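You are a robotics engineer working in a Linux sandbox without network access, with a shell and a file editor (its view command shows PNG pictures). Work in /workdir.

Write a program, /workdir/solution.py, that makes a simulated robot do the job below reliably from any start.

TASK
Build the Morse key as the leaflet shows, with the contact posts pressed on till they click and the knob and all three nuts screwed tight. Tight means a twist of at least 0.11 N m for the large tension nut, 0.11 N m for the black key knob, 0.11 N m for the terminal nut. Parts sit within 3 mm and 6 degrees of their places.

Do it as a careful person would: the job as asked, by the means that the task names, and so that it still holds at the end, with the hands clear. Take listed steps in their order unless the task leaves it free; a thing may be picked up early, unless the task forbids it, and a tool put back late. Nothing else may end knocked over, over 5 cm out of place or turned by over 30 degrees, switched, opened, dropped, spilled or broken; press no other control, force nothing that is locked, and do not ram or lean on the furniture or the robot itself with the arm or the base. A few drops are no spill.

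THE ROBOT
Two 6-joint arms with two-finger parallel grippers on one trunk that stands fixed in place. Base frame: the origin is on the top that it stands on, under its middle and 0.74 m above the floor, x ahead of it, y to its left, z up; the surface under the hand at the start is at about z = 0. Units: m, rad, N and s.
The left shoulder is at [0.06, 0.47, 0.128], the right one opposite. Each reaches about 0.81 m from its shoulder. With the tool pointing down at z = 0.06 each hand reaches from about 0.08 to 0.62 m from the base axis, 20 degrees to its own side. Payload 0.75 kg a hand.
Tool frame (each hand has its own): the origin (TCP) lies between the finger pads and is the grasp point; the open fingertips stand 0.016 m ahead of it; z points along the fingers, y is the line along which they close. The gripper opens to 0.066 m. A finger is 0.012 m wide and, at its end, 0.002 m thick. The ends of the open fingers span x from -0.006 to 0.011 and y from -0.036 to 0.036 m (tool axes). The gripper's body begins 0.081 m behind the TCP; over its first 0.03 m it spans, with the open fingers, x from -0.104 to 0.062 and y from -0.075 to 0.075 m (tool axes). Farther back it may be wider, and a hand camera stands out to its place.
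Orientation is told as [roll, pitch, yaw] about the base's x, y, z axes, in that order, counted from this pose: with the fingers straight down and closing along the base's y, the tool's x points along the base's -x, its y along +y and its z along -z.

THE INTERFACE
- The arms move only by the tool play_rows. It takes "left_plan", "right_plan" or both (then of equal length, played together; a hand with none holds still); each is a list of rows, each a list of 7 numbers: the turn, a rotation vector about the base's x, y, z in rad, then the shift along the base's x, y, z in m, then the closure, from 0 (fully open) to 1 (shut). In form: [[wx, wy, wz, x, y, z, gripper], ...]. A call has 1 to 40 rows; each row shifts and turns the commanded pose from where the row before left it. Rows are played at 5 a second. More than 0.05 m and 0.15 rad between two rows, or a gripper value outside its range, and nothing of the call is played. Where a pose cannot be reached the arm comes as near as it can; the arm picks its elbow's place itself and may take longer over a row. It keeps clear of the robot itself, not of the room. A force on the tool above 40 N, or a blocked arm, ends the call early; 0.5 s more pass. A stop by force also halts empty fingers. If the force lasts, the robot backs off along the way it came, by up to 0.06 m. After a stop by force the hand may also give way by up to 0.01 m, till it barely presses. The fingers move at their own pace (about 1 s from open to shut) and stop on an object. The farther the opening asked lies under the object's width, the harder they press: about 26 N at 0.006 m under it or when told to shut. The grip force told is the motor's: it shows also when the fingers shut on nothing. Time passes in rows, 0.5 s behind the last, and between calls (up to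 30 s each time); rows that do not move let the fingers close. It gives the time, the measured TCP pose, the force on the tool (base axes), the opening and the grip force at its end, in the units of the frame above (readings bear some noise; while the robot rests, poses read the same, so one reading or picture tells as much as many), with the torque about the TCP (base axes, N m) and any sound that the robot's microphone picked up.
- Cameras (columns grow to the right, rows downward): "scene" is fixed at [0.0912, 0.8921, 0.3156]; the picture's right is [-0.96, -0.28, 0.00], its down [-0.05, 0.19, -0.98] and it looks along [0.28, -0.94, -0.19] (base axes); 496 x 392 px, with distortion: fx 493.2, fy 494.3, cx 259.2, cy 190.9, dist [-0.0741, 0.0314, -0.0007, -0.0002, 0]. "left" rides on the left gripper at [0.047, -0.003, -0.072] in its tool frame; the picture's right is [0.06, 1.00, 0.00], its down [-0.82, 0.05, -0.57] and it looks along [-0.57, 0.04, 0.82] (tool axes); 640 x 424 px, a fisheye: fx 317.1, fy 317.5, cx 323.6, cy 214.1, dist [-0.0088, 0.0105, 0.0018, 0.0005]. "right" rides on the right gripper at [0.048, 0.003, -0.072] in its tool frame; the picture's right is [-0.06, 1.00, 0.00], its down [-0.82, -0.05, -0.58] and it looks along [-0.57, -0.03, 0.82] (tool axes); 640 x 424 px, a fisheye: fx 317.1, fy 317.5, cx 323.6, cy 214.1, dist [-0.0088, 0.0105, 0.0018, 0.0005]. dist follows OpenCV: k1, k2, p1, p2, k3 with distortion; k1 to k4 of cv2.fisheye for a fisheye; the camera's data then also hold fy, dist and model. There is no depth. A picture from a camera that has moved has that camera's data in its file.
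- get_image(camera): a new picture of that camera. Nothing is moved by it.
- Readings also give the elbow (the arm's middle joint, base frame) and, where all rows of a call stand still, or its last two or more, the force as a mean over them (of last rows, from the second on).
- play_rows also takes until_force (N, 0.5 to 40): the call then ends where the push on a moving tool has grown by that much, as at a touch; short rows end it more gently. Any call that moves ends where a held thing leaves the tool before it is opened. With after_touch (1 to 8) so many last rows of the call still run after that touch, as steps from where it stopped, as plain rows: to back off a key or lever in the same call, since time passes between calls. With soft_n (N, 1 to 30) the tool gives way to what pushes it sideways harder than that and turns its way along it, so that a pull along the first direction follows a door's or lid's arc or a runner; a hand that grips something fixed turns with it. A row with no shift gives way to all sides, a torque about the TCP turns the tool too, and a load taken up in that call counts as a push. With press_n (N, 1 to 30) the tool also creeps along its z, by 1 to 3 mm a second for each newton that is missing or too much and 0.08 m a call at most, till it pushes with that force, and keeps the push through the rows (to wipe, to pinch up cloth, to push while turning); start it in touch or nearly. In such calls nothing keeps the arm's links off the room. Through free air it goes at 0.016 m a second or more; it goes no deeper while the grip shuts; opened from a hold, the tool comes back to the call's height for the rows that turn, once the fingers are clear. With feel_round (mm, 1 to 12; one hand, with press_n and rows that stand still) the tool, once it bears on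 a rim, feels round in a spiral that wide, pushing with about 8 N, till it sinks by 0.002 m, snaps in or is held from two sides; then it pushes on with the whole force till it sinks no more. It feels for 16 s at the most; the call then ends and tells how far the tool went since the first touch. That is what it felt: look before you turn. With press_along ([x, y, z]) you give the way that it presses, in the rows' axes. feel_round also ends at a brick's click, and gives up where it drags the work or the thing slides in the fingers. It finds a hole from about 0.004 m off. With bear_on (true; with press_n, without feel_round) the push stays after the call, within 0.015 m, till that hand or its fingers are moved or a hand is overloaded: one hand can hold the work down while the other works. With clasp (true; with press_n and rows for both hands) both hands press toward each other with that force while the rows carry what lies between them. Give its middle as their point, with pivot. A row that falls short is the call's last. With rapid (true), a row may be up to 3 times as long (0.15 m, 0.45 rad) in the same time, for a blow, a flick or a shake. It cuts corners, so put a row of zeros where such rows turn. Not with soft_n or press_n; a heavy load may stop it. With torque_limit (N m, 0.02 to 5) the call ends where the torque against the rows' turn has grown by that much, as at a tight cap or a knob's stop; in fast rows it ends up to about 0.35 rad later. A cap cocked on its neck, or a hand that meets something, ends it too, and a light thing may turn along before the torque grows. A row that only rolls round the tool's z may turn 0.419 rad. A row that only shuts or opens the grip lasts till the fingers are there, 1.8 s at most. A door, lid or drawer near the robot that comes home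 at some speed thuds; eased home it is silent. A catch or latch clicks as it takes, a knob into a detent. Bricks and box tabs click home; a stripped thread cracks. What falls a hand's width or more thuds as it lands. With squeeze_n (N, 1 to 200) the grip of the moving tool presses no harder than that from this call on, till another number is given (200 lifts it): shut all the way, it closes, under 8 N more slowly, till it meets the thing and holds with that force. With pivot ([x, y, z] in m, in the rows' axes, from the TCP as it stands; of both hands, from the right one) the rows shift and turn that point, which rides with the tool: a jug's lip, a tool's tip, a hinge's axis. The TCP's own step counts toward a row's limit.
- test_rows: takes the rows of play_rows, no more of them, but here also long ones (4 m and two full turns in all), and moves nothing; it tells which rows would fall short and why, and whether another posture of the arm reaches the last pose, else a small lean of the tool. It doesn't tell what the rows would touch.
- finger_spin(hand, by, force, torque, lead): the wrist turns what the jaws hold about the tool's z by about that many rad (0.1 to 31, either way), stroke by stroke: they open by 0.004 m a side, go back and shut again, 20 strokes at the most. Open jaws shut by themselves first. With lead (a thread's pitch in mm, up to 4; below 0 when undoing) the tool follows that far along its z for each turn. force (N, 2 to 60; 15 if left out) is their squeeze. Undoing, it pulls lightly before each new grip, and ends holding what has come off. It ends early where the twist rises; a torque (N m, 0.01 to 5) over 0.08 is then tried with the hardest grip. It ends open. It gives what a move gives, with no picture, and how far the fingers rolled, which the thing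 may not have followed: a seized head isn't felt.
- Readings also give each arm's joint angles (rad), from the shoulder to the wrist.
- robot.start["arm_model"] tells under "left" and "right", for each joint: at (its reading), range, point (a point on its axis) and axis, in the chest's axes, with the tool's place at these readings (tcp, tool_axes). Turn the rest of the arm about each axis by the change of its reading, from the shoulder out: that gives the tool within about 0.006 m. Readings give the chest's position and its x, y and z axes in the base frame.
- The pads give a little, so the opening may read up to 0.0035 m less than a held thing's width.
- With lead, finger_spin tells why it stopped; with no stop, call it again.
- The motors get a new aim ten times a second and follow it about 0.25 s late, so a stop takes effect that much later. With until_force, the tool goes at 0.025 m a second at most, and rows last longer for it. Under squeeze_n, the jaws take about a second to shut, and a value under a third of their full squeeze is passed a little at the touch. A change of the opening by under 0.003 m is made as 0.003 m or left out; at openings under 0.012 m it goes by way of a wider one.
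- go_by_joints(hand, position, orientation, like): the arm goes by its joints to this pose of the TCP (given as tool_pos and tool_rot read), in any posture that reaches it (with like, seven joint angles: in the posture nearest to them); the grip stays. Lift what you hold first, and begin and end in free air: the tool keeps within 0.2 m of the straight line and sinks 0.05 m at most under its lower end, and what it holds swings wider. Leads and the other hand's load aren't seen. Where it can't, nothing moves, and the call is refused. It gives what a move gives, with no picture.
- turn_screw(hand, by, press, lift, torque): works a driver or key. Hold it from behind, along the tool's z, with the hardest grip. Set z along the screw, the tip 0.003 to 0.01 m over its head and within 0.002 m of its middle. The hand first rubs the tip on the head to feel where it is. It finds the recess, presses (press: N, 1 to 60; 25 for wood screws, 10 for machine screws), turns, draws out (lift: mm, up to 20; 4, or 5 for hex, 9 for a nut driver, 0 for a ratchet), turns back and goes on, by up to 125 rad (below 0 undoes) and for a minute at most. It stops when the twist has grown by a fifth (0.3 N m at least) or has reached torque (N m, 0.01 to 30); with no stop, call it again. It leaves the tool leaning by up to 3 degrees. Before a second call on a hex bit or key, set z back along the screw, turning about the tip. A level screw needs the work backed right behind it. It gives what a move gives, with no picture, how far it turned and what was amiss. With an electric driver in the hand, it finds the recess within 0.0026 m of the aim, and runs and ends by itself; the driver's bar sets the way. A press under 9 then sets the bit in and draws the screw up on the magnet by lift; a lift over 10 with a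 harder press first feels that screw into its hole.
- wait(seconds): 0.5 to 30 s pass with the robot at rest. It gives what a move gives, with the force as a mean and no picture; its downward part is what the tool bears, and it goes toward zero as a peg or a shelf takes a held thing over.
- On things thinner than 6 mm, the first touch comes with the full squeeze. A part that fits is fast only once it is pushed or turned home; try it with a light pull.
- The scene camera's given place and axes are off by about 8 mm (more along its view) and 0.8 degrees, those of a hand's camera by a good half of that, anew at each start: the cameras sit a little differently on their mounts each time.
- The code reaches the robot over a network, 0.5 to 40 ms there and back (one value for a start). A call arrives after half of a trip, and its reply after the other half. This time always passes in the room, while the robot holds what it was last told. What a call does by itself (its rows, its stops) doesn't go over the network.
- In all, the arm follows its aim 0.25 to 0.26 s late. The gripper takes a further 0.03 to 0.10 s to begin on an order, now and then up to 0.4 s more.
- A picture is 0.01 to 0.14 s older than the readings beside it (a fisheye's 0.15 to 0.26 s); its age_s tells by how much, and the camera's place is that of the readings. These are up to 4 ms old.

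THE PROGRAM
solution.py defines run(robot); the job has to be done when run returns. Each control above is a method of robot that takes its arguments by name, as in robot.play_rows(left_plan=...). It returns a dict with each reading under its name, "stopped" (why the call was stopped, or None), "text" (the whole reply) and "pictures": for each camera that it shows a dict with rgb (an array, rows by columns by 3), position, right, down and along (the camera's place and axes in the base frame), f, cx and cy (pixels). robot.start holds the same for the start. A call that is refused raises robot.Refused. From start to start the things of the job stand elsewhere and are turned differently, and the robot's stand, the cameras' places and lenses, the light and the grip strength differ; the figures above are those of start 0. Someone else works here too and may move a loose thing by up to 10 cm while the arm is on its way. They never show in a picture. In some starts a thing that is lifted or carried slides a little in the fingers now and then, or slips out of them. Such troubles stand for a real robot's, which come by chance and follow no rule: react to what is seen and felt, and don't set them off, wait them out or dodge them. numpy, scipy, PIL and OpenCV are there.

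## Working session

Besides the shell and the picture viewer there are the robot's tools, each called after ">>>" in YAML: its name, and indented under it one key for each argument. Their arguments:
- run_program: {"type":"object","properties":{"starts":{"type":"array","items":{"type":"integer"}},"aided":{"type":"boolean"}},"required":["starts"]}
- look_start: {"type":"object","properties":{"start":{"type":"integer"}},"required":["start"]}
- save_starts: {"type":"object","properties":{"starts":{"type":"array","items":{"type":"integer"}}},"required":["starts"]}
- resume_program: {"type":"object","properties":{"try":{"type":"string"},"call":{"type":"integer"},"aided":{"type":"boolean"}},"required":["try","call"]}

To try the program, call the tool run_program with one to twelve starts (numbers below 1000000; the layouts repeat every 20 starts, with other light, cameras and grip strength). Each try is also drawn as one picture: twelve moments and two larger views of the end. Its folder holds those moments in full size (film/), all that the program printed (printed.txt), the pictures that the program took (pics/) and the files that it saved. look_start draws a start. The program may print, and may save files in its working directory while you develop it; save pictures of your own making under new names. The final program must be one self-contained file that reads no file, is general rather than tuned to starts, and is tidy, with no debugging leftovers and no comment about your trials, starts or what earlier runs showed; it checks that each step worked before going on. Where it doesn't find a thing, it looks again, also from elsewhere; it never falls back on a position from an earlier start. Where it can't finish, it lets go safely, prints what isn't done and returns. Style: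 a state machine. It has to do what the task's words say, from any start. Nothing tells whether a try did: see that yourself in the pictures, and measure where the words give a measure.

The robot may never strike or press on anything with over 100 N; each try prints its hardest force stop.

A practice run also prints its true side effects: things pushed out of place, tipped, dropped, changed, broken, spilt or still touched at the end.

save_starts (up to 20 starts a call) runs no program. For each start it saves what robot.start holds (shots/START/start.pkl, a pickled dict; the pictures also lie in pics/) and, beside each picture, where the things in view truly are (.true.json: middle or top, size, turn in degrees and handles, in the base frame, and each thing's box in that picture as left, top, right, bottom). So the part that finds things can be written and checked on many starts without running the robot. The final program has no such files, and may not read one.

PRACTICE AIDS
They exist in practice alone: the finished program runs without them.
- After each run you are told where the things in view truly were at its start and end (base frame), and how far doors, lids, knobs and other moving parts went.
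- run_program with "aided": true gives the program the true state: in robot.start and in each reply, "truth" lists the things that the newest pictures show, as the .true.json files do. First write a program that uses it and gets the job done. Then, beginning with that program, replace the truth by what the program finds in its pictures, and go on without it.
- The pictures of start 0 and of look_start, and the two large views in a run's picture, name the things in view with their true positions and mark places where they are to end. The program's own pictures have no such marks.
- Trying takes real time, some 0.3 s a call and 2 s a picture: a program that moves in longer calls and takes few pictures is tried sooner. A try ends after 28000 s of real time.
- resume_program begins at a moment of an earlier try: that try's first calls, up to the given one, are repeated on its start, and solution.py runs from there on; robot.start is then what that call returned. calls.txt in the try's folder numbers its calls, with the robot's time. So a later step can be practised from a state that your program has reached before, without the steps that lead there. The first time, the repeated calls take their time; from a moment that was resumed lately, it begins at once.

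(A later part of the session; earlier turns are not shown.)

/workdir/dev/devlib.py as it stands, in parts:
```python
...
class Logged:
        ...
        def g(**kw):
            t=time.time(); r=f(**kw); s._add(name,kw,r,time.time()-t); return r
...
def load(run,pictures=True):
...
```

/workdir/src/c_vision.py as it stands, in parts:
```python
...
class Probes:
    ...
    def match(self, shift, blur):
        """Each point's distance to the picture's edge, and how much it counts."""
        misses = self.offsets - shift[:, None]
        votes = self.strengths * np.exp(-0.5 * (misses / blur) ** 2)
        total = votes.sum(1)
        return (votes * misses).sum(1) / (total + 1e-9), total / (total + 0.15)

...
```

```bash
cd /workdir && cat solution.py dev/exp.py dev/devlib.py dev/mock.py dev/view.py dev/show.py
```

```text
import sys; sys.path.insert(0,'/workdir/dev')
from exp import *
def run(robot):
    robot=Logged(robot); cal=Calibration(); H={h:Hand(robot,h,cal) for h in('left','right')}; SG={'left':1,'right':-1}
    def go(h,T):
        for k in range(40):
            q=h.angles(T)
            if q[2]>.55: break
            T=shifted(T,.005*unit((apply(cal.robot(),h.arm.shoulder)-T[:3,3])*(1,1,0)))
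        n=int(np.abs(q-h.q).sum()/.2)+1; h.drive([h.q+(q-h.q)*(k+1)/n for k in range(n)],rest=2)
    def shot(h,tag):
        robot.tag=tag; v=h.picture(); v.q=h.q; return v
    order=sorted(H,key=lambda s:-SG[s]*H[s].told[1,3]); V={}
    for s in order[::-1]: go(H[s],pose((.27,SG[s]*.22,.28),tool_axes()))
    for s,h in H.items(): V[s]=[shot(h,'over')]; print(h.fit_mount(V[s])); V[s][0].camera=h.tool@h.mount; h.mask_fingers(V[s][0])
    place,score=locate_board([V[s][0] for s in H]); print(place,score,[t['centre'] for t in robot.last['truth'] if 'board' in t['name']])
    T=inverse(flat_pose(place)); cal.numbers[:3]=T[0,3],T[1,3],-place[2]
    for s,h in H.items(): print(register(h,V[s][0]),V[s][0].support.mean().round(2),V[s][0].step[:6]*U)
    for s,h in H.items():
        g=SG[s]; o=H['left' if s=='right' else 'right']; go(o,cal.robot()@pose((.27,-g*.42,.2),tool_axes()))
        for x,y,yaw,gap in((-.13,.17,0,.066),(-.01,.17,0,.04),(.11,.17,0,.066),(0,.07,-1.57,.02),(0,.19,-1.57,.066),(0,.31,-1.57,.066)):
            h.closure=1-gap/OPEN; go(h,pose((x,g*y,.15),tool_axes(g*yaw))); v=shot(h,'survey'); h.mask_fingers(v); print(s,register(h,v),len(v.support),v.support.mean().round(2),v.step[:6]*U,h.reply['stopped'])
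"""Shared scaffolding for skill experiments (aided)."""
from lib import *
from devlib import Logged
import pickle,time
U=np.r_[[1/DEG]*3,[1000]*3]
def brief(r):
    keep=[l for l in r['text'].split('\n') if not any(k in l.split(':')[0] for k in('clock','left_','right_','chest','joints allow'))]
    return ' | '.join(keep)
class Rig:
    def __init__(s,robot,state=None):
        s.robot=robot; s.cal=Calibration(); s.H={h:Hand(robot,h,s.cal) for h in('left','right')}; s.truth={}; s.n=0
        s.note(robot.start)
        s.kit=np.array([*s.find('morse key base',False)['centre'][:2],0]); s.cal.numbers[:2]=-s.kit[:2]
    def note(s,r):
        names={t['name'] for t in r.get('truth',[])}
        for n in names: s.truth[n]=[t for t in r['truth'] if t['name']==n]
    def find(s,name,rel=True,k=0):
        t=dict(s.truth[name][k])
        if rel: t['centre']=np.array(t['centre'])-s.kit
        return t
    def tell(s,name):
        s.note(s.robot.log[-1]['r']); return ' '.join('%s z%s yaw%d tilt%d'%((np.array(t['centre'])-s.kit)*1e3,t['foot_top_z'],t['yaw'],t['tilt']) for t in s.truth[name])
    def travel(s,h,T,z=.13):
        if h.tool[2,3]<z-.01: h.drive(h.line(shifted(h.tool,Z*(z-h.tool[2,3])),.03),rest=0)
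        G=shifted(T,Z*max(0,z-T[2,3])); q=h.angles(G); n=int(np.abs(q-h.q).sum()/.2)+1
        path=[h.q+(q-h.q)*(k+1)/n for k in range(n)]
        if T[2,3]<z: path+=[h.angles(shifted(T,(G[:3,3]-T[:3,3])*a)) for a in(.66,.33,.1,0)]
        h.drive(path,rest=2)
    def look(s,h,screens=(),save=None,items=()):
        v=h.picture(); s.note(s.robot.log[-1]['r']); h.mask_fingers(v); ok=register(h,v,screens)
        print('   look',ok,len(v.support),v.support.mean().round(2),v.step*U)
        return v
    def calibrate(s,h):
        sg=1 if h.side=='left' else -1; V=[]
        for p,yaw,gap in(((0,sg*.14,.2),0,.066),((0,sg*.1,.15),-sg*1.5,.03),((.04,sg*.03,.13),-sg*.5,.015),((-.03,sg*.06,.12),-sg*2.2,.066)):
            h.closure=1-gap/OPEN; s.travel(h,pose(p,tool_axes(yaw,.15))); v=h.picture(); v.q=h.q; V.append(v)
            if len(V)==1: h.fit_mount(V)
        print(h.side,'mount',h.fit_mount(V,(12,6,3)))
        q,g=h.q,h.gap
        for v in V:
            h.q,h.gap=v.q,v.gap; v.camera=h.tool@h.mount; h.mask_fingers(v); print('  ',register(h,v),len(v.support),v.support.mean().round(2),v.step*U)
        h.q,h.gap=q,g
    def park(s,h):
        sg=1 if h.side=='left' else -1; s.travel(h,pose(np.array([.27,sg*.42,.2])-s.kit,tool_axes()),.2)
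    def save(s,fn='state.pkl'):
        pickle.dump((s.cal,s.kit,s.truth,{k:(h.mount,h.slack,h.closure) for k,h in s.H.items()}),open(fn,'wb'))
def wrap(body):
    def run(robot):
        robot=Logged(robot); t=time.time()
        try: body(robot)
        finally: robot.save(); print('real %.0f s'%(time.time()-t))
    return run
def fit_held(h,v,kind,guess,spread=np.array([2*DEG,4*DEG,.01*DEG,2*MM,.7*MM,1.2*MM])):
    place=lambda x:[inverse(h.mount)@moved(guess,x)]
    probe=lambda P,span:[Probes(v,kind.shape,P[0],span,any_contrast,h.finger_poses())]
    x,cov,sup=adjust(probe,place,np.zeros(6),spread,(14,8,4))
    print('   held',x*U,np.sqrt(np.diag(cov))*U,sup[0].mean().round(2),'gap %.1f'%(h.gap*1e3))
    return moved(guess,x)
def snap(r,h,v,items,name,w=110):
    r.n+=1; c=v.pixels(apply(inverse(h.mount),(0,0,.018)))
    cv2.imwrite('s%02d_%s.png'%(r.n,name),np.hstack([bright(draw(v,it,1.5,(c,w),True)) for it in([],items)])[...,::-1])
def settle(h,G,point=(0,0,.012),**kw):
    n=len(h.robot.log); ok=h.settle(G,point,**kw); e=step_between(G@pose(point),h.tool@pose(point))*U
    print('   settle',ok,len(h.robot.log)-n,e)
def pick(r,h,kind,yaw,tip,k=0,x=.001,gap=None,spin=0):
    """upright part; tip = fingertip height over its underside"""
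    for it in range(3):
        t=r.find(kind.name,k=k); P=pose(np.r_[t['centre'][:2],t['centre'][2]-kind.height/2],about(2,(t['yaw']*DEG+spin)))
        R=tool_axes(yaw); G=pose(P[:3,3]+Z*(tip+.016)-R[:,0]*x,R); h.closure=1-(kind.grip_width+.014)/OPEN
        r.travel(h,shifted(G,Z*.04),.11); r.look(h)
        if norm(r.find(kind.name,k=k)['centre']-t['centre'])<.002: break
    h.drive(h.line(shifted(G,Z*.006),.012)); settle(h,G)
    h.grip(0); print('   gripped',h.gap,brief(h.reply)); T=h.tool
    h.drive(h.line(shifted(T,Z*.04)),rest=2); v=h.picture(); held=fit_held(h,v,kind,inverse(T)@P); snap(r,h,v,[(kind.shape,inverse(h.mount)@held)],'held')
    return held
def hover(r,h,kind,held,seat,yaw,over,screens=(),off=(0,0,0)):
    R=tool_axes(yaw); R=turn_onto(R@held[:3,2],Z)@R
    G=pose(np.array(seat)+off-R@held[:3,3],R)
    r.travel(h,shifted(G,Z*(over+.012)),.125); v=h.picture(); new=fit_held(h,v,kind,held); h.mask_fingers(v); register(h,v,list(screens)+[(kind.shape,h.tool@new)])
    G=pose(np.array(seat)+off-R@new[:3,3],R)
    h.drive(h.line(shifted(G,Z*(over+.003)),.005)); settle(h,shifted(G,Z*over),new[:3,3],tries=10)
    return G,new
def state(r,h,kind,held,seat,tag=''):
    print('   %s'%tag,(apply(h.tool,held[:3,3])-seat)*1e3,'F',h.force,'gap %.1f'%(h.gap*1e3),h.reply['stopped'] or '',brief(h.reply)[:200])
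def sink(h,G,point,dz):
    """one small step down by shoulder and elbow"""
    T=h.tool; R=h.calibration.robot()[:3,:3]; J=h.arm.forward(h.calibration.true_angles(h,h.q))[1]; Jp=R@J[3:]-skew(T[:3,:3]@point)@R@J[:3]
    step=np.zeros(6); step[[1,2]]=np.linalg.lstsq(Jp[:,[1,2]],-Z*dz,rcond=None)[0]; h.drive([h.q+step])
def revive(robot,run,fn):
    from devlib import load
    now=robot.start; robot.start=load('/workdir/runs/'+run)[0]['r']; r=Rig(robot)
    r.cal,r.kit,r.truth,hs=pickle.load(open('/workdir/runs/%s/%s'%(run,fn),'rb'))
    for k,h in r.H.items(): h.calibration=r.cal; h.mount,h.slack,h.closure=hs[k]; h.read(now)
    return r
"""Development helpers: a logging wrapper and plain motion."""
import numpy as np, time, pickle, cv2
from scipy.spatial.transform import Rotation as Rot
R0=np.diag([-1.,1.,-1.])
def rot(v): return Rot.from_rotvec(v).as_matrix()
def logr(R): return Rot.from_matrix(R).as_rotvec()
def pose(r,h):
    return np.array(r[h+'_tool_pos'],float), Rot.from_euler('xyz',r[h+'_tool_rot']).as_matrix()@R0
def ori(yaw=0,lean=0,side=0):
    """yaw about z; lean>0: fingers point toward the view's far side."""
    return rot([0,0,yaw])@rot([0,-lean,0])@rot([side,0,0])@R0
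class Logged:
    def __init__(s,robot):
        s._r=robot; s.start=robot.start; s.Refused=robot.Refused; s.count=-1; s.tag=''; s.file=open('log.pkl','wb')
        s._add('start',{},robot.start,0)
    def _add(s,name,kw,r,dt):
        q={k:v for k,v in r.items() if k not in('pictures',)}
        q['pictures']={c:{a:(cv2.imencode('.png',b,[cv2.IMWRITE_PNG_COMPRESSION,1])[1].tobytes() if a=='rgb' else b) for a,b in p.items()} for c,p in r['pictures'].items()}
        e=dict(name=name,kw=kw,r=q,dt=dt,tag=s.tag); s.last=r; s.count+=1
        pickle.dump(e,s.file); s.file.flush()
    def __getattr__(s,name):
        f=getattr(s._r,name)
        def g(**kw):
            t=time.time(); r=f(**kw); s._add(name,kw,r,time.time()-t); return r
        return g
def load(run,pictures=True):
    log=[]; f=open(run+'/log.pkl','rb')
    while True:
        try: e=pickle.load(f)
        except Exception: break
        log+=e if isinstance(e,list) else [e]
    if not pictures: return log
    for e in log:
        for p in e['r']['pictures'].values():
            p['rgb']=cv2.imdecode(np.frombuffer(p['rgb'],np.uint8),cv2.IMREAD_COLOR)
    return log
class Hand:
    def __init__(s,robot,h):
        s.robot=robot; s.h=h; s.r=robot.start; s.cp,s.cR=pose(s.r,h); s.g=0.0
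    @property
    def p(s): return pose(s.r,s.h)[0]
    @property
    def R(s): return pose(s.r,s.h)[1]
    def play(s,rows,**kw):
        s.r=s.robot.play_rows(**{s.h+'_plan':[[float(x) for x in r] for r in rows]},**kw); return s.r
    def go(s,p,R=None,g=None,step=0.04,rest=0,**kw):
        if g is not None: s.g=g
        p0,Ra=s.p,s.R
        if R is None: R=Ra
        w=logr(R@Ra.T); d=np.array(p)-p0
        n=int(max(1,np.ceil(np.linalg.norm(d)/step),np.ceil(np.linalg.norm(w)/0.14)))
        return s.play([list(w/n)+list(d/n)+[s.g]]*n+[[0]*6+[s.g]]*rest,**kw)
    def grip(s,g,**kw):
        s.g=g; return s.play([[0]*6+[g]],**kw)
    def pic(s):
        return s.robot.get_image(camera=s.h)
def things(r,name): return [t for t in r['truth'] if t['name']==name]
def proj(p,P):
    R=np.array([p['right'],p['down'],p['along']]); X=(np.asarray(P,float)-p['position'])@R.T
    r=np.hypot(X[...,0],X[...,1])+1e-12; th=np.arctan2(r,X[...,2]); k=p['dist']; t2=th*th
    d=th*(1+t2*(k[0]+t2*(k[1]+t2*(k[2]+t2*k[3]))))/r
    return np.stack([p['f']*d*X[...,0]+p['cx'],p['fy']*d*X[...,1]+p['cy']],-1)
"""A crude stand-in robot for catching typos before a real run."""
import sys; sys.path.insert(0,'/workdir/dev'); sys.path.insert(0,'/workdir')
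from lib import *
from devlib import load
import runpy,os
class Mock:
    class Refused(Exception): pass
    def __init__(s,run):
        s.start=load(run)[0]['r']; s.r=dict(s.start); s.A={h:Arm(s.start,h) for h in('left','right')}; s.n=0
        s.T={h:s.A[h].forward(s.A[h].angles(s.start[h+'_joint angles']))[0] for h in s.A}
    def reply(s):
        s.n+=1
        for h,T in s.T.items():
            q=s.A[h].backward(T); assert q is not None,'out of reach'
            s.r[h+'_tool_pos']=list(T[:3,3]); s.r[h+'_tool_rot']=list(Rotation.from_matrix(T[:3,:3]@TOOL_DOWN).as_euler('xyz')); s.r[h+'_joint angles']=list(np.insert(q*s.A[h].signs,2,0))
        s.r['stopped']=None; s.r['clock']=s.n; s.r['text']=''; return dict(s.r,pictures={})
    def play_rows(s,**kw):
        for h in s.T:
            rows=kw.get(h+'_plan') or []; assert len(rows)<=40
            for row in rows:
                assert norm(row[3:6])<=.05 and (norm(row[:3])<=.15 or norm(row[:2])<.05) and 0<=row[6]<=1,row
                s.T[h]=moved(s.T[h],np.array(row[:6])); s.r[h+'_finger_gap']=.066*(1-row[6])
        return s.reply()
    def get_image(s,camera): return dict(pictures={camera:s.start['pictures'][camera]},truth=s.start.get('truth',[]))
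    def __getattr__(s,n): return lambda **kw:s.reply()
if __name__=='__main__':
    os.makedirs('/tmp/mock',exist_ok=True); os.chdir('/tmp/mock'); m=Mock('/workdir/'+(sys.argv[1] if len(sys.argv)>1 else 'runs/004_start1'))
    runpy.run_path('/workdir/solution.py')['run'](m); print('mock ok',m.n)
import numpy as np, cv2
def mosaic(ims,cols,fn,scale=1.0,labels=None):
    ims=[cv2.resize(i,None,fx=scale,fy=scale,interpolation=cv2.INTER_CUBIC if scale>1 else cv2.INTER_AREA) if scale!=1 else i.copy() for i in ims]
    h=max(i.shape[0] for i in ims); w=max(i.shape[1] for i in ims)
    rows=-(-len(ims)//cols); W=np.zeros((rows*h,cols*w,3),np.uint8)
    for k,i in enumerate(ims):
        i=np.ascontiguousarray(i)
        cv2.putText(i,str(labels[k] if labels else k),(3,14),0,0.5,(255,255,0),1,cv2.LINE_AA)
        W[k//cols*h:k//cols*h+i.shape[0],k%cols*w:k%cols*w+i.shape[1]]=i
    cv2.imwrite(fn,W[...,::-1])
import sys; sys.path.insert(0,'/workdir/dev')
from percept import *
def overlay(v,k,T,c,half,n=170):
    im,pr=look_at(v,c,half,n); im=bright(im); raw=im.copy()
    if T is not None:
        idx=k.shape.seen_from(apply(inverse(T),v.camera[:3,3]))
        for u in pr(apply(T,k.shape.edges[idx,0])): cv2.circle(im,tuple(np.round(u*8).astype(int)),6,(255,0,255),-1,cv2.LINE_AA,3)
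    return raw,im
if __name__=='__main__':
  ims=[];lab=[]; cache={}
  for a in sys.argv[1:]:
    r,name,x,y=a.split(','); r=r if '_' in r else '019_start'+r
    if r not in cache: V,leaf=prepared(r); cache={r:(V,find_spots(V),truths(V))}
    V,S,TR=cache[r]; k=globals()[name]; p=np.array([float(x),float(y)])*MM
    _,c,d,_=min([s for s in S if s[0]==k.paint],key=lambda s:norm(s[1][:2]-p)); s,T=recognise(V,k,c,d,levels(k,c)); vs=nearest_views(V,c,.7*k.radius)
    t=min(TR,key=lambda t:norm(t['centre'][:2]-p)); print(a,'%.2f'%s,apply(T,Z*k.height/2)*1e3,T[:3,2],T[:3,0],'true',t['centre']*1e3,t['yaw'],t['tilt'],t['foot_top_z'])
    for i in range(4):
        ims+=list(overlay(vs[i],k,T,c,max(.02,1.1*k.radius),190)) if i<len(vs) else [np.zeros((190,190,3),np.uint8)]*2; lab+=[a,'']
  mosaic(ims,8,'/workdir/tmp/m1.png',labels=lab)
```

```bash
cd /workdir && (timeout 560 python dev/plans.py 4 5 6 8 10 11 > tmp/pa.txt 2>&1 & timeout 560 python dev/plans.py 12 14 18 19 005_start2 005_start3 > tmp/pb.txt 2>&1; wait); cat tmp/pa.txt tmp/pb.txt
```

```text
4 14 spots 1 13.2 s
   post     [ 115. -133.] t89 Rstand 14.1(-9,-29>59)@-84,-120 Rfit 0.1(0,0>0) 
   post     [116.  37.] t90 Rlay 19.4(9,0>0)@112,-49 Rstand 10.8(0,-36>54)@28,-90 Rfit 0.0(0,0>0) 
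   cradle   [ 87. 207.] t0 Lstand 8.2(0,0>0)@-28,90 Rfit 0.1(0,0>0) 
   nut      [-172.   38.] t179 Rlay 37.1(0,-35>53)@-89,-116 Rstand 9.5(0,-36>54)@-84,-120 Rfit 0.2(0,3>3) 
   2.9 s
5 14 spots 1 16.5 s
   post     [171. -59.] t89 Rlay 24.5(-19,5>5n)@112,-19 Rstand 10.0(0,-42>48)@28,-90 Rfit 0.1(0,0>0)  BAD contact post [ 2.9 -2.5  0. ] tilt 89/90
   post     [ 150. -125.] t142 Rlay 44.2(-6,0>53)@-66,-120 Rstand 9.2(0,-42>48)@-56,-120 Rfit 0.0(0,0>0) 
   2.2 s
6 13 spots 1 15.1 s
   post     [120.  21.] t89 Rstand 13.1(0,-35>54)@28,90 Rfit 0.1(0,0>0) 
   post     [150.  67.] t90 Llay 46.5(9,0>0)@8,84 Rstand 10.0(0,-36>54)@28,90 Rfit 0.0(0,0>0) 
   collar   [ -63. -300.] t89 Rstand 11.4(0,53>-36)@0,-150 Rfit 0.0(0,0>0)  BAD red collar [ 1.  -0.   2.5] tilt 89/0
   nut      [-160.  155.] t90 Llay 18.2(0,-5>-6)@-50,86 Rstand 9.2(0,-48>42)@0,90 Rfit 0.0(0,0>0) 
   lever    [ 104. -243.] t10 Rfit 24.1(-10,1>0)  BAD brass key lever [ 0.7 -2.3 -7.1] tilt 10/0
   3.5 s
8 14 spots 1 12.2 s
   post     [  95. -172.] t90 Rstand 13.5(0,-36>54n)@-28,-90 Rfit 0.1(0,0>0) 
   post     [157.  75.] t0 Lstand 9.0(0,-17>-18)@112,60 Lfit 0.0(0,0>0)  BAD contact post [-0.9 -3.5  3. ] tilt 0/90
   nut      [-156.   54.] t90 Llay 18.2(0,-5>-6)@-89,86 Lstand 9.2(0,48>-42)@-84,90 Lfit 0.0(0,0>0) 
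   2.8 s
10 14 spots 1 14.7 s
   post     [104.  10.] t90 Llay 19.0(0,12>12)@50,81 Lstand 9.5(0,-42>48)@28,90 Lfit 0.1(0,0>0) 
   post     [ 105. -120.] t90 Rstand 12.3(0,-30>59)@-112,-60 Lfit 0.1(0,3>3) 
   collar   [-151.  -70.] t89 Rstand 16.2(0,-29>59)@-112,-60 Rfit 0.5(0,6>6) 
   3.0 s
11 14 spots 1 12.9 s
   post     [ 98. 128.] t89 Llay 18.5(0,-12>-12)@-19,84 Rstand 9.4(0,-42>48)@0,90 Rfit 0.1(0,0>0) 
   post     [157. 199.] t89 Lstand 17.0(-9,-29>59)@-56,120 Rfit 0.0(0,0>0)  BAD contact post [ 1.9  0.7 -3. ] tilt 89/143
   collar   [-150.  213.] t89 Lstand 14.0(9,-42>48)@-84,120 Rfit 0.0(0,0>0) 
   nut      [ 64. 273.] t0 Lstand 8.1(0,0>0)@0,90 Rfit 0.0(0,0>0) 
   3.4 s
12 15 spots 1 18.5 s
   post     [76. 76.] t90 Llay 41.4(-19,23>24n)@-8,84 Lstand 9.3(0,-42>48)@0,90 Lfit 0.1(0,0>0) 
   post     [71. 47.] t90 Llay 22.0(-19,-6>-5n)@-8,84 Lstand 9.2(0,-42>48)@0,90 Lfit 0.0(0,0>0)  BAD contact post [ -2.8 -23.2  18. ] tilt 90/91
   spring   [ 36. 112.] t89 Lstand 12.4(0,-35>54)@0,90 Lfit 1.0(0,0>0)  BAD contact post [ 0.8  1.8 -1.1] tilt 89/89
   collar   [ 52. 313.] t89 Llay 25.7(-9,24>24n)@53,244 Lstand 10.2(0,-42>48)@28,180 Lfit 0.0(0,0>0) 
   nut      [-136.  190.] t89 Lstand 9.7(0,-41>48)@-84,120 Lfit 0.0(0,0>0)  BAD terminal nut [0.9 1.5 1.2] tilt 89/0
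   lever    [  -5. -175.] t0 Rstand 8.0(0,0>0)@-28,-90 Lfit 0.2(0,0>0) 
   nut      [ 137. -248.] t0 Rstand 8.3(0,0>0)@-28,-90 Lfit 0.0(0,0>0) 
   knob     [ 172. -316.] t90 Rstand 10.3(0,42>-48)@-28,-90 Lfit 0.0(0,0>0) 
   3.7 s
14 13 spots 1 14.3 s
   post     [ 79. -91.] t90 Rstand 14.6(-9,-30>59)@-112,-90 Rfit 0.1(0,0>0) 
   post     [137.  55.] t90 Rstand 14.3(9,-30>59)@-112,0 Rfit 0.1(0,3>3) 
   nut      [-49. 278.] t0 Lstand 8.5(0,0>0)@-112,90 Rfit 0.1(0,3>3) 
   lever    [  69. -289.] t4 Rfit 19.7(0,1>-3)  BAD brass key lever [ 0.9  0.8 -5.2] tilt 4/0
   nut      [-149.  -25.] t62 Lstand 10.8(8,-7>54)@-56,-90 Rfit 0.0(0,0>0) 
   2.3 s
18 14 spots 1 18.3 s
   post     [134. 150.] t90 Lstand 14.8(-9,-36>54n)@56,90 Rfit 0.1(0,0>0) 
   post     [124.  99.] t90 Rstand 14.2(0,42>-48)@-56,90 Rfit 0.0(0,0>0) 
   spring   [-160.  108.] t0 Rfit 1.0(0,0>0)  BAD coil spring [ 3.8 -0.5  4. ] tilt 0/90
   cradle   [ 36. -94.] t0 Rfit 22.5(0,18>18) 
   nut      [-164.  228.] t179 Llay 37.6(0,-36>53)@-89,183 Rstand 9.4(0,42>-48)@-56,90 Rfit 0.0(0,0>0) 
   3.0 s
19 16 spots 1 20.8 s
   post     [ 62. -74.] t90 Rlay 18.2(0,-5>-6)@50,-81 Rstand 9.6(0,-42>48)@56,-90 Rfit 0.1(0,0>0) 
   post     [21. 84.] t89 Lstand 13.3(0,41>-48)@0,90 Lfit 0.0(0,0>0)  BAD contact post [ 3.   1.9 -0. ] tilt 89/91
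   collar   [ -71. -314.] t89 Rstand 15.8(0,-29>59)@-84,-90 Lfit 1.4(0,3>3) 
   3.1 s
005_start2 13 spots 2 14.8 s
   post     [  98. -188.] t90 Rlay 18.7(0,18>18)@112,-160 Rstand 10.5(0,-36>54)@84,-90 Rfit 0.1(0,0>0) 
   post     [113.  39.] t90 Lstand 11.7(0,-42>48)@0,90 Rfit 0.0(0,0>0) 
   nut      [-80. 234.] t0 Lstand 8.0(0,0>0)@-28,90 Rfit 0.0(0,0>0) 
   lever    [-77. 438.] t24 Lfit 25.6(-24,-19>-18n)  BAD white bush [-98.8 174.   -4.3] tilt 24/0
   2.9 s
005_start3 18 spots 1 27.7 s
   post     [-43. -42.] t90 Rstand 16.1(19,-36>54n)@-112,-90 Rfit 0.1(0,0>0)  BAD coil spring [-12.7  48.7  15. ] tilt 90/0
   post     [ 121. -119.] t90 Rstand 10.8(0,-36>54)@112,-210 Rfit 0.0(0,0>0) 
   cradle   [134.  31.] t0 Lstand 10.2(0,29>29)@-28,90 Rfit 0.1(0,3>3) 
   collar   [-101. -167.] t0 Rfit 26.7(0,3>3) 
   collar   [100. 311.] t89 Lstand 17.5(0,-29>59)@-56,90 Rfit 0.2(0,3>3) 
   2.6 s
```

View /workdir/start0/pics/000_right.png

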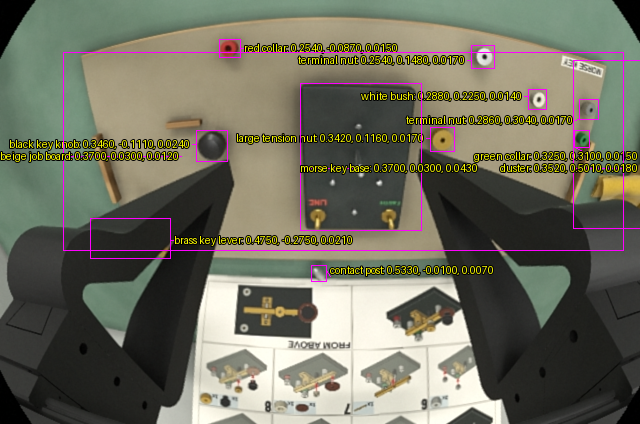

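```bash
cd /workdir && ls runs/018* runs/019_start0 | head -40; python - <<'E'
import sys; sys.path.insert(0,'dev')
from devlib import load
import glob
for r in ['019_start0','019_start12']+[g.split('/')[1] for g in glob.glob('runs/018*')]:
    try: L=load('runs/'+r,False)
    except Exception as e: print(r,e); continue
    P=[e for e in L if e['name']=='play_rows']; I=[e for e in L if e['name']=='get_image']
    print(r,len(P),sum(e['dt'] for e in P),P[-1]['r']['clock']-L[0]['r']['clock'],len(I),sum(e['dt'] for e in I))
print(P[-1]['r']['text'])
E
```

```text
runs/018_start1:
calls.txt
film
film.png
log.pkl
pics
printed.txt
solution.py

runs/019_start0:
calls.txt
film
film.png
log.pkl
pics
printed.txt
solution.py
019_start0 16 41.03498101234436 48.0 14 41.802918672561646
019_start12 16 42.75167465209961 46.8 14 30.280778169631958
018_start1 48 114.01671743392944 58.599999999999994 7 9.800409078598022
clock: 216.5
left_tool_pos: [0.2687, 0.4204, 0.1953]
left_tool_rot: [0.005, -0.009, 0.001]
left_ft_force: [-0.2, 0.2, -0.3]
left_torque: [0.02, 0.01, 0.03]
left_finger_gap: 0.0659
left_grasp_force: 0.1
left_joint angles: [0.239, -0.48, 0.0, 2.14, -0.007, 1.477, 0.243]
left_elbow: [-0.023, 0.4901, 0.422]
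right_tool_pos: [0.3777, -0.1104, 0.0629]
right_tool_rot: [0.025, 0.009, 0.82]
right_ft_force: [4.1, 6.2, 1.0]
right_torque: [-0.11, 0.02, 0.03]
right_finger_gap: 0.0251
right_grasp_force: 0.0
right_joint angles: [0.836, 0.51, 0.0, 1.396, 0.026, 1.246, 0.007]
right_elbow: [0.1932, -0.3228, 0.3608]
right joints allow a turn about the tool's z of: [2.967, -2.967]
chest position: [0.0001, -0.0001, 0.128]
chest axes: [[1.0, 0.0, 0.0], [0.0, 1.0, 0.0], [0.0, 0.0, 1.0]]
```

```bash
cd /workdir && for d in runs/017* runs/018*; do echo == $d; ls $d | head -30; done; cat runs/018*/solution.py 2>/dev/null | head -80; tail -n 70 runs/018*/printed.txt | cut -c1-220
```

```text
== runs/017_start1
calls.txt
film
film.png
log.pkl
pics
printed.txt
solution.py
== runs/018_start1
calls.txt
film
film.png
log.pkl
pics
printed.txt
solution.py
import sys; sys.path.insert(0,'/workdir/dev')
from exp import *
def body(robot):
    r=revive(robot,'013_start1','state_ter.pkl'); h=r.H['right']; kind=NUT; seat=np.array((*LINE,39.5))*MM; h.closure=1-.025/OPEN; h.slack*=0
    def show(tag): print('  %s'%tag,(h.tool[:3,3]-seat)*1e3,'q6 %.3f'%h.q[5],'Fz',h.force[2],'tz',h.reply['right_torque'][2],'gap %.1f'%(h.gap*1e3),brief(h.reply)[:250])
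    def truth(): print('     ',r.tell(kind.name)[:44],r.tell('morse key base'),h.reply['clock'])
    def roll(to,pace=.4,**kw):
        c=h.q+h.arm.sag(h.q); n=int(abs(to-h.q[5])/pace)+1
        h.play([c+h.slack,c]+[np.r_[c[:5],x] for x in np.linspace(c[5],to,n+1)[1:]],**kw); h.slack=np.zeros(6)
        if h.reply['stopped']: h.slack=-h.arm.sag(h.q)
    nut=pose(seat+(-.0007,-.0013,.0025))
    def centre(x):
        nonlocal nut
        v=h.picture(); truth()
        place=lambda d:[inverse(v.camera)@shifted(nut,d)]
        d,cov,sup=adjust(lambda P,span:[Probes(v,kind.shape,P[0],span,any_contrast,h.finger_poses(),kind.shape.edges[:,0,2]>.004)],place,np.zeros(3),np.full(3,2*MM),(14,8,4)); nut=shifted(nut,d)
        print('   nut',(nut[:3,3]-seat)*1e3,np.sqrt(np.diag(cov))*1e3,sup[0].mean().round(2))
        R=turn_onto(h.tool[:3,2],-Z)@h.tool[:3,:3]; settle(h,pose(nut[:3,3]+Z*.018-R[:,0]*x,R),tilt=1.5*DEG)
    nut=pose(seat+(-.002,-.002,.0015)); centre(.001)
    for pace,lim,kw in((.1,.1,{}),(.1,.13,{}),(.2,.16,{}),(.4,.2,{}),(.4,.25,{}),(.4,.3,{})):
        h.grip(0); show('shut %.1f'%h.reply['right_grasp_force']); roll(1.2,pace,torque_limit=lim,**kw); show('turn %s %s'%(pace,lim)); h.grip(.025); roll(0); centre(.001)
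run=wrap(body)
      [ 57. -40.  46.] z[0.04, 0.053] yaw4 tilt0 [ [ 0. -1. 43.] z[0.01, 0.075] yaw-91 tilt0 157.9
   nut [-2.03 -2.18  1.32] [0.24 0.21 0.52] 0.79
   settle True 0 [ 0.12 -0.6  -0.    0.07 -0.33 -0.37]
  shut 24.7 [-1.64 -1.57 18.95] q6 0.005 Fz 0.4 tz -0.01 gap 15.8 
  turn 0.1 0.1 [-1.95 -1.78 18.95] q6 0.685 Fz -0.3 tz -0.11 gap 15.4 stopped in row 9 (right hand): the torque grew by the amount asked; the commanded pose is now the measured one
      [ 57. -40.  46.] z[0.04, 0.053] yaw-25 tilt0 [ 0. -1. 43.] z[0.01, 0.075] yaw-91 tilt0 165.9
   nut [-1.98 -2.18  2.16] [0.24 0.21 0.55] 0.78
   settle False 7 [ 0.24 -0.16 -0.23  0.65 -0.42  2.42]
  shut 24.8 [-0.96 -0.92 22.44] q6 -0.017 Fz 0.8 tz -0.02 gap 15.5 
  turn 0.1 0.13 [-0.85 -2.43 23.56] q6 1.200 Fz -1.0 tz 0.11 gap 15.8 
      [ 57. -40.  46.] z[0.04, 0.053] yaw-38 tilt0 [ 0. -1. 43.] z[0.01, 0.075] yaw-91 tilt0 180.6
   nut [-2.71 -3.53  1.65] [0.24 0.21 0.58] 0.77
   settle True 2 [-0.51  0.65  0.26  0.23 -0.05  0.58]
  shut 25.6 [-2.11 -2.52 20.23] q6 0.008 Fz 0.0 tz 0.02 gap 15.8 
  turn 0.2 0.16 [-8.03  0.3  20.07] q6 1.190 Fz 0.8 tz 0.08 gap 12.6 
      [ 57. -40.  46.] z[0.04, 0.053] yaw-42 tilt0 [ 0. -1. 43.] z[0.01, 0.075] yaw-91 tilt0 187.5
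   nut [-2.05 -2.29  1.63] [0.24 0.21 0.55] 0.79
   settle True 1 [-0.08  0.66  0.45 -0.47 -0.13  0.98]
  shut 24.8 [-1.3  -1.93 20.74] q6 -0.000 Fz 0.0 tz -0.03 gap 16.0 
  turn 0.4 0.2 [-7.02  0.31 20.69] q6 1.203 Fz -0.2 tz 0.02 gap 13.4 
      [ 58. -40.  46.] z[0.04, 0.053] yaw-43 tilt0 [ 0. -1. 43.] z[0.01, 0.075] yaw-91 tilt0 194.1
   nut [-1.55 -2.68  1.89] [0.23 0.21 0.54] 0.79
   settle True 5 [0.21 0.64 0.05 0.04 0.32 0.92]
  shut 25.1 [-0.53 -1.65 20.81] q6 0.006 Fz -0.5 tz -0.01 gap 16.0 
  turn 0.4 0.25 [ 0.36 -2.63 20.66] q6 1.187 Fz -1.0 tz 0.18 gap 15.8 
      [ 58. -40.  46.] z[0.04, 0.053] yaw-43 tilt0 [ 0. -1. 43.] z[0.01, 0.075] yaw-91 tilt0 203.6
   nut [-1.45 -2.78  1.92] [0.23 0.2  0.54] 0.79
   settle False 7 [ 0.02  0.61 -0.03 -0.77 -1.5  -1.87]
  shut 24.9 [-1.72 -3.33 18.04] q6 0.018 Fz -0.3 tz 0.04 gap 16.0 
  turn 0.4 0.3 [-7.46 -0.01 18.1 ] q6 1.193 Fz -1.1 tz 0.04 gap 13.4 
      [ 58. -40.  46.] z[0.04, 0.053] yaw-43 tilt0 [ 1. -1. 43.] z[0.01, 0.075] yaw-91 tilt0 214.7
   nut [-1.21 -2.73  2.07] [0.24 0.2  0.53] 0.81
   settle True 2 [ 0.1   0.27  0.1  -0.12  0.07  0.56]
real 124 s
```

```bash
cd /workdir && df -h . | tail -1; ls runs/018_start1/pics | head -5; head -8 runs/018_start1/calls.txt | cut -c1-200; du -sh runs; grep -l -i "click\|thud" -r runs/*/printed.txt | head; python - <<'E'
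import sys; sys.path.insert(0,'dev')
from devlib import load
import glob,collections,re
C=collections.Counter()
for g in sorted(glob.glob('runs/01[3-8]*')):
    for e in load(g,False):
        for l in e['r']['text'].split('\n'):
            if not re.match(r'(clock|left_|right_|chest|left joints|right joints)',l): C[re.sub(r'[-\d.]+','#',l)[:200]]+=1
for l,n in C.most_common(25): print(n,l)
print(e['r'].keys())
E
```

```text
/dev/vda        252G  2.8G   79G   4% /
139_right.json
139_right.png
140_right.json
140_right.png
146_right.json
1 5.6 s play_rows
2 7.7 s play_rows
3 7.7 s get_image
4 10.9 s play_rows
5 10.9 s get_image
6 13.8 s play_rows
7 13.8 s get_image
8 18.2 s play_rows
678M	runs
70 taken
19 the right forearm leant on something, up to # N
14 stops so far: #
4 stopped in row # (right hand): the arm was blocked; the commanded pose is now the measured one
3 stopped in row # (right hand): the arm was blocked (forearm on something outside); the commanded pose is now the measured one
3 stopped in row # (right hand): the held thing left the tool; the commanded pose is now the measured one
2 fingers rolled: #
2 strokes: #
1 stopped: the arm has no room for the strokes
1 stopped: the twist at the wrist rose to the torque asked for
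1 stopped in row # (right hand): the torque grew by the amount asked; the commanded pose is now the measured one
dict_keys(['stopped', 'text', 'clock', 'left_tool_pos', 'left_tool_rot', 'left_ft_force', 'left_torque', 'left_finger_gap', 'left_grasp_force', 'left_joint angles', 'left_elbow', 'right_tool_pos', 'right_tool_rot', 'right_ft_force', 'right_torque', 'right_finger_gap', 'right_grasp_force', 'right_joint angles', 'right_elbow', "right joints allow a turn about the tool's z of", 'chest position', 'chest axes', 'truth', 'pictures'])
```

```bash
cd /workdir && sed -n 1,60p runs/013_start1/solution.py | cut -c1-260; echo; cat runs/013_start1/printed.txt | cut -c1-200 | tail -60
```

```text
import sys; sys.path.insert(0,'/workdir/dev')
from exp import *
def envelope(robot):
    r=Rig(robot); L,R=r.H['left'],r.H['right']; r.park(L); r.calibrate(R); h=R; h.closure=.7
    P=np.array([.40,-.5,0])-r.kit
    for lean in(0,-40,-48,-56,-70,48,56,64,75):
        A=tool_axes(1.57,lean*DEG); G=pose(P+Z*.14,A)
        h.drive(h.line(shifted(h.tool,Z*max(.01,.14-h.tool[2,3])),.03),rest=0); h.drive(h.line(G,.04))
        z0={0:.03,-40:.04,-48:.055,-56:.07,-70:.1,48:.04,56:.05,64:.06,75:.08}[lean]
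        h.drive(h.line(pose(P+Z*z0,A),.015)); out=[]; z=z0
        for k in range(25):
            z-=.004; h.drive([h.angles(pose(P+Z*z,A))]); out.append('%.1f/%.0f'%(h.tool[2,3]*1e3,h.force[2]))
            if h.tool[2,3]-z>.005 or h.reply['stopped']: break
        print(lean,'true lean %.1f'%(math.degrees(angle_between(h.tool[:3,2],-Z))),' '.join(out),'tip',apply(h.tool,[[-.0018,0,.016],[.0083,0,.016]])[:,2]*1e3,brief(h.reply))
    h.drive(h.line(shifted(h.tool,Z*.08),.03),rest=0)
    r.travel(R,pose(np.array([.33,0,.14])-r.kit,tool_axes(0,0)),.14)
    for p,yaw,lean in(((.33,.26,.2),math.pi/2,-20),((.33,.26,.2),-math.pi/2,50),((.25,.22,.28),math.pi/2,0)):
        G=pose(np.array(p)-r.kit,tool_axes(yaw,lean*DEG))
        if L.angles(G) is None: continue
        r.travel(L,G,.2); v=L.picture(); pickle.dump((v.rgb,v.camera,R.tool,R.gap),open('side%d_%d.pkl'%(yaw,lean),'wb'))
def screw(robot):
    r=Rig(robot); L,R=r.H['left'],r.H['right']; r.park(L); r.calibrate(R); h=R
    for kind,tip,seat,top,yaw,x in((RED,.002,(*LINE,29.25),50.8,0.3,.001),(NUT,.004,(*LINE,39.5),50.8,2.8,0)):
        print(kind.name); seat=np.array(seat)*MM; over=top*MM-seat[2]+.002
        k=int(np.argmin([t['centre'][1] for t in r.truth[kind.name]]))
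        held=pick(r,h,kind,0.5,tip,k,x); G,held=hover(r,h,kind,held,seat,yaw,over); print('   call',len(robot.log)-1); r.save('state_%s.pkl'%kind.name[:3])
        if kind is RED:
            h.drive(h.line(shifted(G,Z*.002),.003)); state(r,h,kind,held,seat); h.grip(kind.grip_width+.012)
        else:
            h.drive(h.line(shifted(G,Z*(over-.007)),.002)); state(r,h,kind,held,seat)
            v=h.picture(); print('  ',r.tell(kind.name),h.q)
            for stroke in range(4):
                for k in range(3):
                    z=h.told[:3,2]
                    h.read(robot.play_rows(right_plan=[list(z*.4)+[0,0,0,1]]*4,press_n=4,torque_limit=.15)); state(r,h,kind,held,seat,'turn q6 %.2f tq %s'%(h.q[5],h.reply['right_torque']))
                    if h.reply['stopped']: break
                v=h.picture(); snap(r,h,v,[(FITTINGS,inverse(v.camera),(0,255,255))],'spun'); print('  ',r.tell(kind.name),h.reply['clock'])
                h.grip(kind.grip_width+.008); state(r,h,kind,held,seat,'open')
                z=h.told[:3,2]; back=h.q[5]+2.2; n=int(back/.4)+1
                h.read(robot.play_rows(right_plan=[list(-z*back/n)+[0,0,0,h.closure]]*n)); state(r,h,kind,held,seat,'back'); h.grip(0); state(r,h,kind,held,seat,'shut')
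            h.grip(kind.grip_width+.012)
        h.drive(h.line(shifted(h.tool,Z*.06))); r.look(h); print('  ',r.tell(kind.name))
run=wrap(envelope if os.getcwd().endswith('start8') else screw)

right mount 0.8089190602945713
   True 753 0.68 [-0.57 -1.41  2.3   0.87  0.21 -1.06]
   True 592 0.52 [ 0.35 -0.07 -0.02 -0.27 -1.38  0.22]
   True 630 0.73 [-0.4  -0.12 -0.16  0.73  0.76 -0.9 ]
   True 823 0.64 [-0.22  0.23 -0.    0.57 -0.4   0.09]
red collar
   look True 142 0.76 [-0.06 -0.07 -0.19  0.58  0.12 -1.09]
   settle True 1 [-0.3   0.51 -0.04  0.02 -0.16  0.07]
   gripped 0.0133 
   held [-0.9  -0.46  0.   -0.26 -0.28  0.19] [1.15 1.08 0.01 0.35 0.19 0.58] 0.73 gap 13.3
   held [ 0.06  0.66  0.    0.16 -0.   -0.13] [1.11 1.1  0.01 0.35 0.18 0.58] 0.73 gap 13.1
   settle True 6 [ 0.21  0.14  0.14 -0.23  0.45  0.5 ]
   call 26
    [-0.04  0.09  1.72] F [1.8 1.5 5.7] gap 13.1  
   look True 554 0.66 [-0.03 -0.05 -0.07 -0.11  0.71 -0.6 ]
   [ 58. -38.  35.] z[0.03, 0.04] yaw-48 tilt0
terminal nut
   look True 248 0.62 [-0.25  0.16 -0.05  0.97  0.8  -1.14]
   settle True 2 [-0.11 -0.04  0.22  0.28  0.48 -0.28]
   gripped 0.0154 
   held [-0.16  2.37 -0.    0.53  0.39 -1.79] [0.97 0.89 0.01 0.33 0.2  0.5 ] 0.68 gap 15.4
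   held [-0.04 -0.   -0.    0.36  0.12 -0.73] [0.97 0.97 0.01 0.36 0.2  0.51] 0.62 gap 15.4
   settle False 10 [ 0.22 -0.22  0.04  0.19  0.56  1.33]
   call 52
    [0.85 0.57 9.85] F [-1.4 -1.9  8.3] gap 15.4  
   [ 58. -37.  55.] z[0.049, 0.062] yaw-20 tilt1 [-103.  258.   16.] z[0.01, 0.023] yaw117 tilt0 [ 0.83  0.51  1.38  0.06  1.27 -1.95]
   turn q6 -0.36 tq [-0.07, 0.03, 0.03] [-1.47 -0.73  6.08] F [-2.9 -2.7  5.4] gap 15.5  
   turn q6 1.25 tq [-0.19, 0.09, 0.02] [-2.01  0.76  5.58] F [ 0.6 -0.6 13.1] gap 15.4  
   turn q6 2.85 tq [0.03, 0.0, 0.03] [-0.18  0.87  5.14] F [-1.6 -2.2  9.6] gap 15.5  
   [ 58. -38.  51.] z[0.044, 0.057] yaw66 tilt0 [-103.  258.   17.] z[0.01, 0.023] yaw117 tilt0 75.1
   open [-0.67  1.49  2.1 ] F [ 0.3 -1.   4.6] gap 24.5  
   back [ 1.51 -1.24 -1.31] F [-1.9 -2.4  2.4] gap 24.5  
   shut [ 0.96 -0.1  -1.54] F [1.  0.8 3.6] gap 15.4  
   turn q6 -0.60 tq [0.26, -0.18, -0.01] [-1.33 -1.7  -2.05] F [ -8.2 -10.9   8.2] gap 15.4  
   turn q6 1.00 tq [0.18, -0.26, 0.03] [-2.45  0.14 -1.91] F [-6.8 -8.9  8.6] gap 15.4  
   turn q6 2.61 tq [-0.17, 0.26, 0.0] [-0.56  1.17 -2.38] F [-0.1 -0.5 10.7] gap 15.4  
   [ 58. -38.  50.] z[0.044, 0.057] yaw153 tilt0 [-103.  258.   17.] z[0.01, 0.023] yaw117 tilt0 84.1
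   open [-0.32  0.75 -2.39] F [2.8 4.1 2. ] gap 24.3  
   back [ 0.46 -1.25 -9.97] F [2.6 3.5 3.6] gap 24.3  
   shut [ 0.32 -1.04 -9.95] F [-3.6 -6.1  0.9] gap 14.1  
   turn q6 -0.59 tq [0.23, -0.22, 0.08] [ -1.49  -1.55 -10.65] F [-5.3 -5.3  5.4] gap 13.9  
   turn q6 1.00 tq [0.08, 0.01, 0.07] [ -1.91  -0.51 -10.87] F [-0.3 -2.   9.4] gap 13.9  
   turn q6 2.61 tq [-0.17, 0.27, 0.03] [ -0.53   1.16 -11.89] F [ 2.4  2.3 10.3] gap 13.1  
   [ 58. -38.  49.] z[0.043, 0.056] yaw14 tilt0 [-103.  258.   16.] z[0.009, 0.022] yaw117 tilt0 94.1
   open [ -1.77   1.51 -13.7 ] F [-5.2 -5.9  6.4] gap 23.8  
   back [  8.78  -3.54 -13.73] F [13.6  9.2 10.1] gap 23.8  
   shut [  7.18  -0.68 -13.93] F [7.7 4.8 5.3] gap 13.9  
   turn q6 -0.60 tq [-0.24, 0.18, 0.05] [ -1.86  -9.53 -13.85] F [-3.8 -6.2  7.8] gap 11.8  
   turn q6 1.01 tq [0.2, 0.35, 0.12] [-11.25   0.44 -13.3 ] F [-15.4 -12.7   5.3] gap 11.7  
   turn q6 2.61 tq [-0.13, 0.19, 0.24] [ -0.18   6.85 -13.38] F [3.3 5.7 9.8] gap 9.0  
   [ 57. -44.  49.] z[0.042, 0.055] yaw146 tilt0 [-103.  258.   16.] z[0.009, 0.022] yaw117 tilt0 108.9
   open [  1.96   3.94 -13.48] F [2.8 4.  9.3] gap 23.5  
   back [  6.84  -4.4  -12.95] F [ -5.2 -10.2   6.4] gap 23.8  
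   shut [  9.4   -7.59 -13.6 ] F [-0.2 -8.   8.2] gap 12.0  
   look True 619 0.46 [ 0.69 -0.11  1.65  0.99  3.9  -0.3 ]
   [ 57. -43.  49.] z[0.043, 0.056] yaw-140 tilt0 [-103.  258.   16.] z[0.01, 0.023] yaw117 tilt0
real 268 s
```

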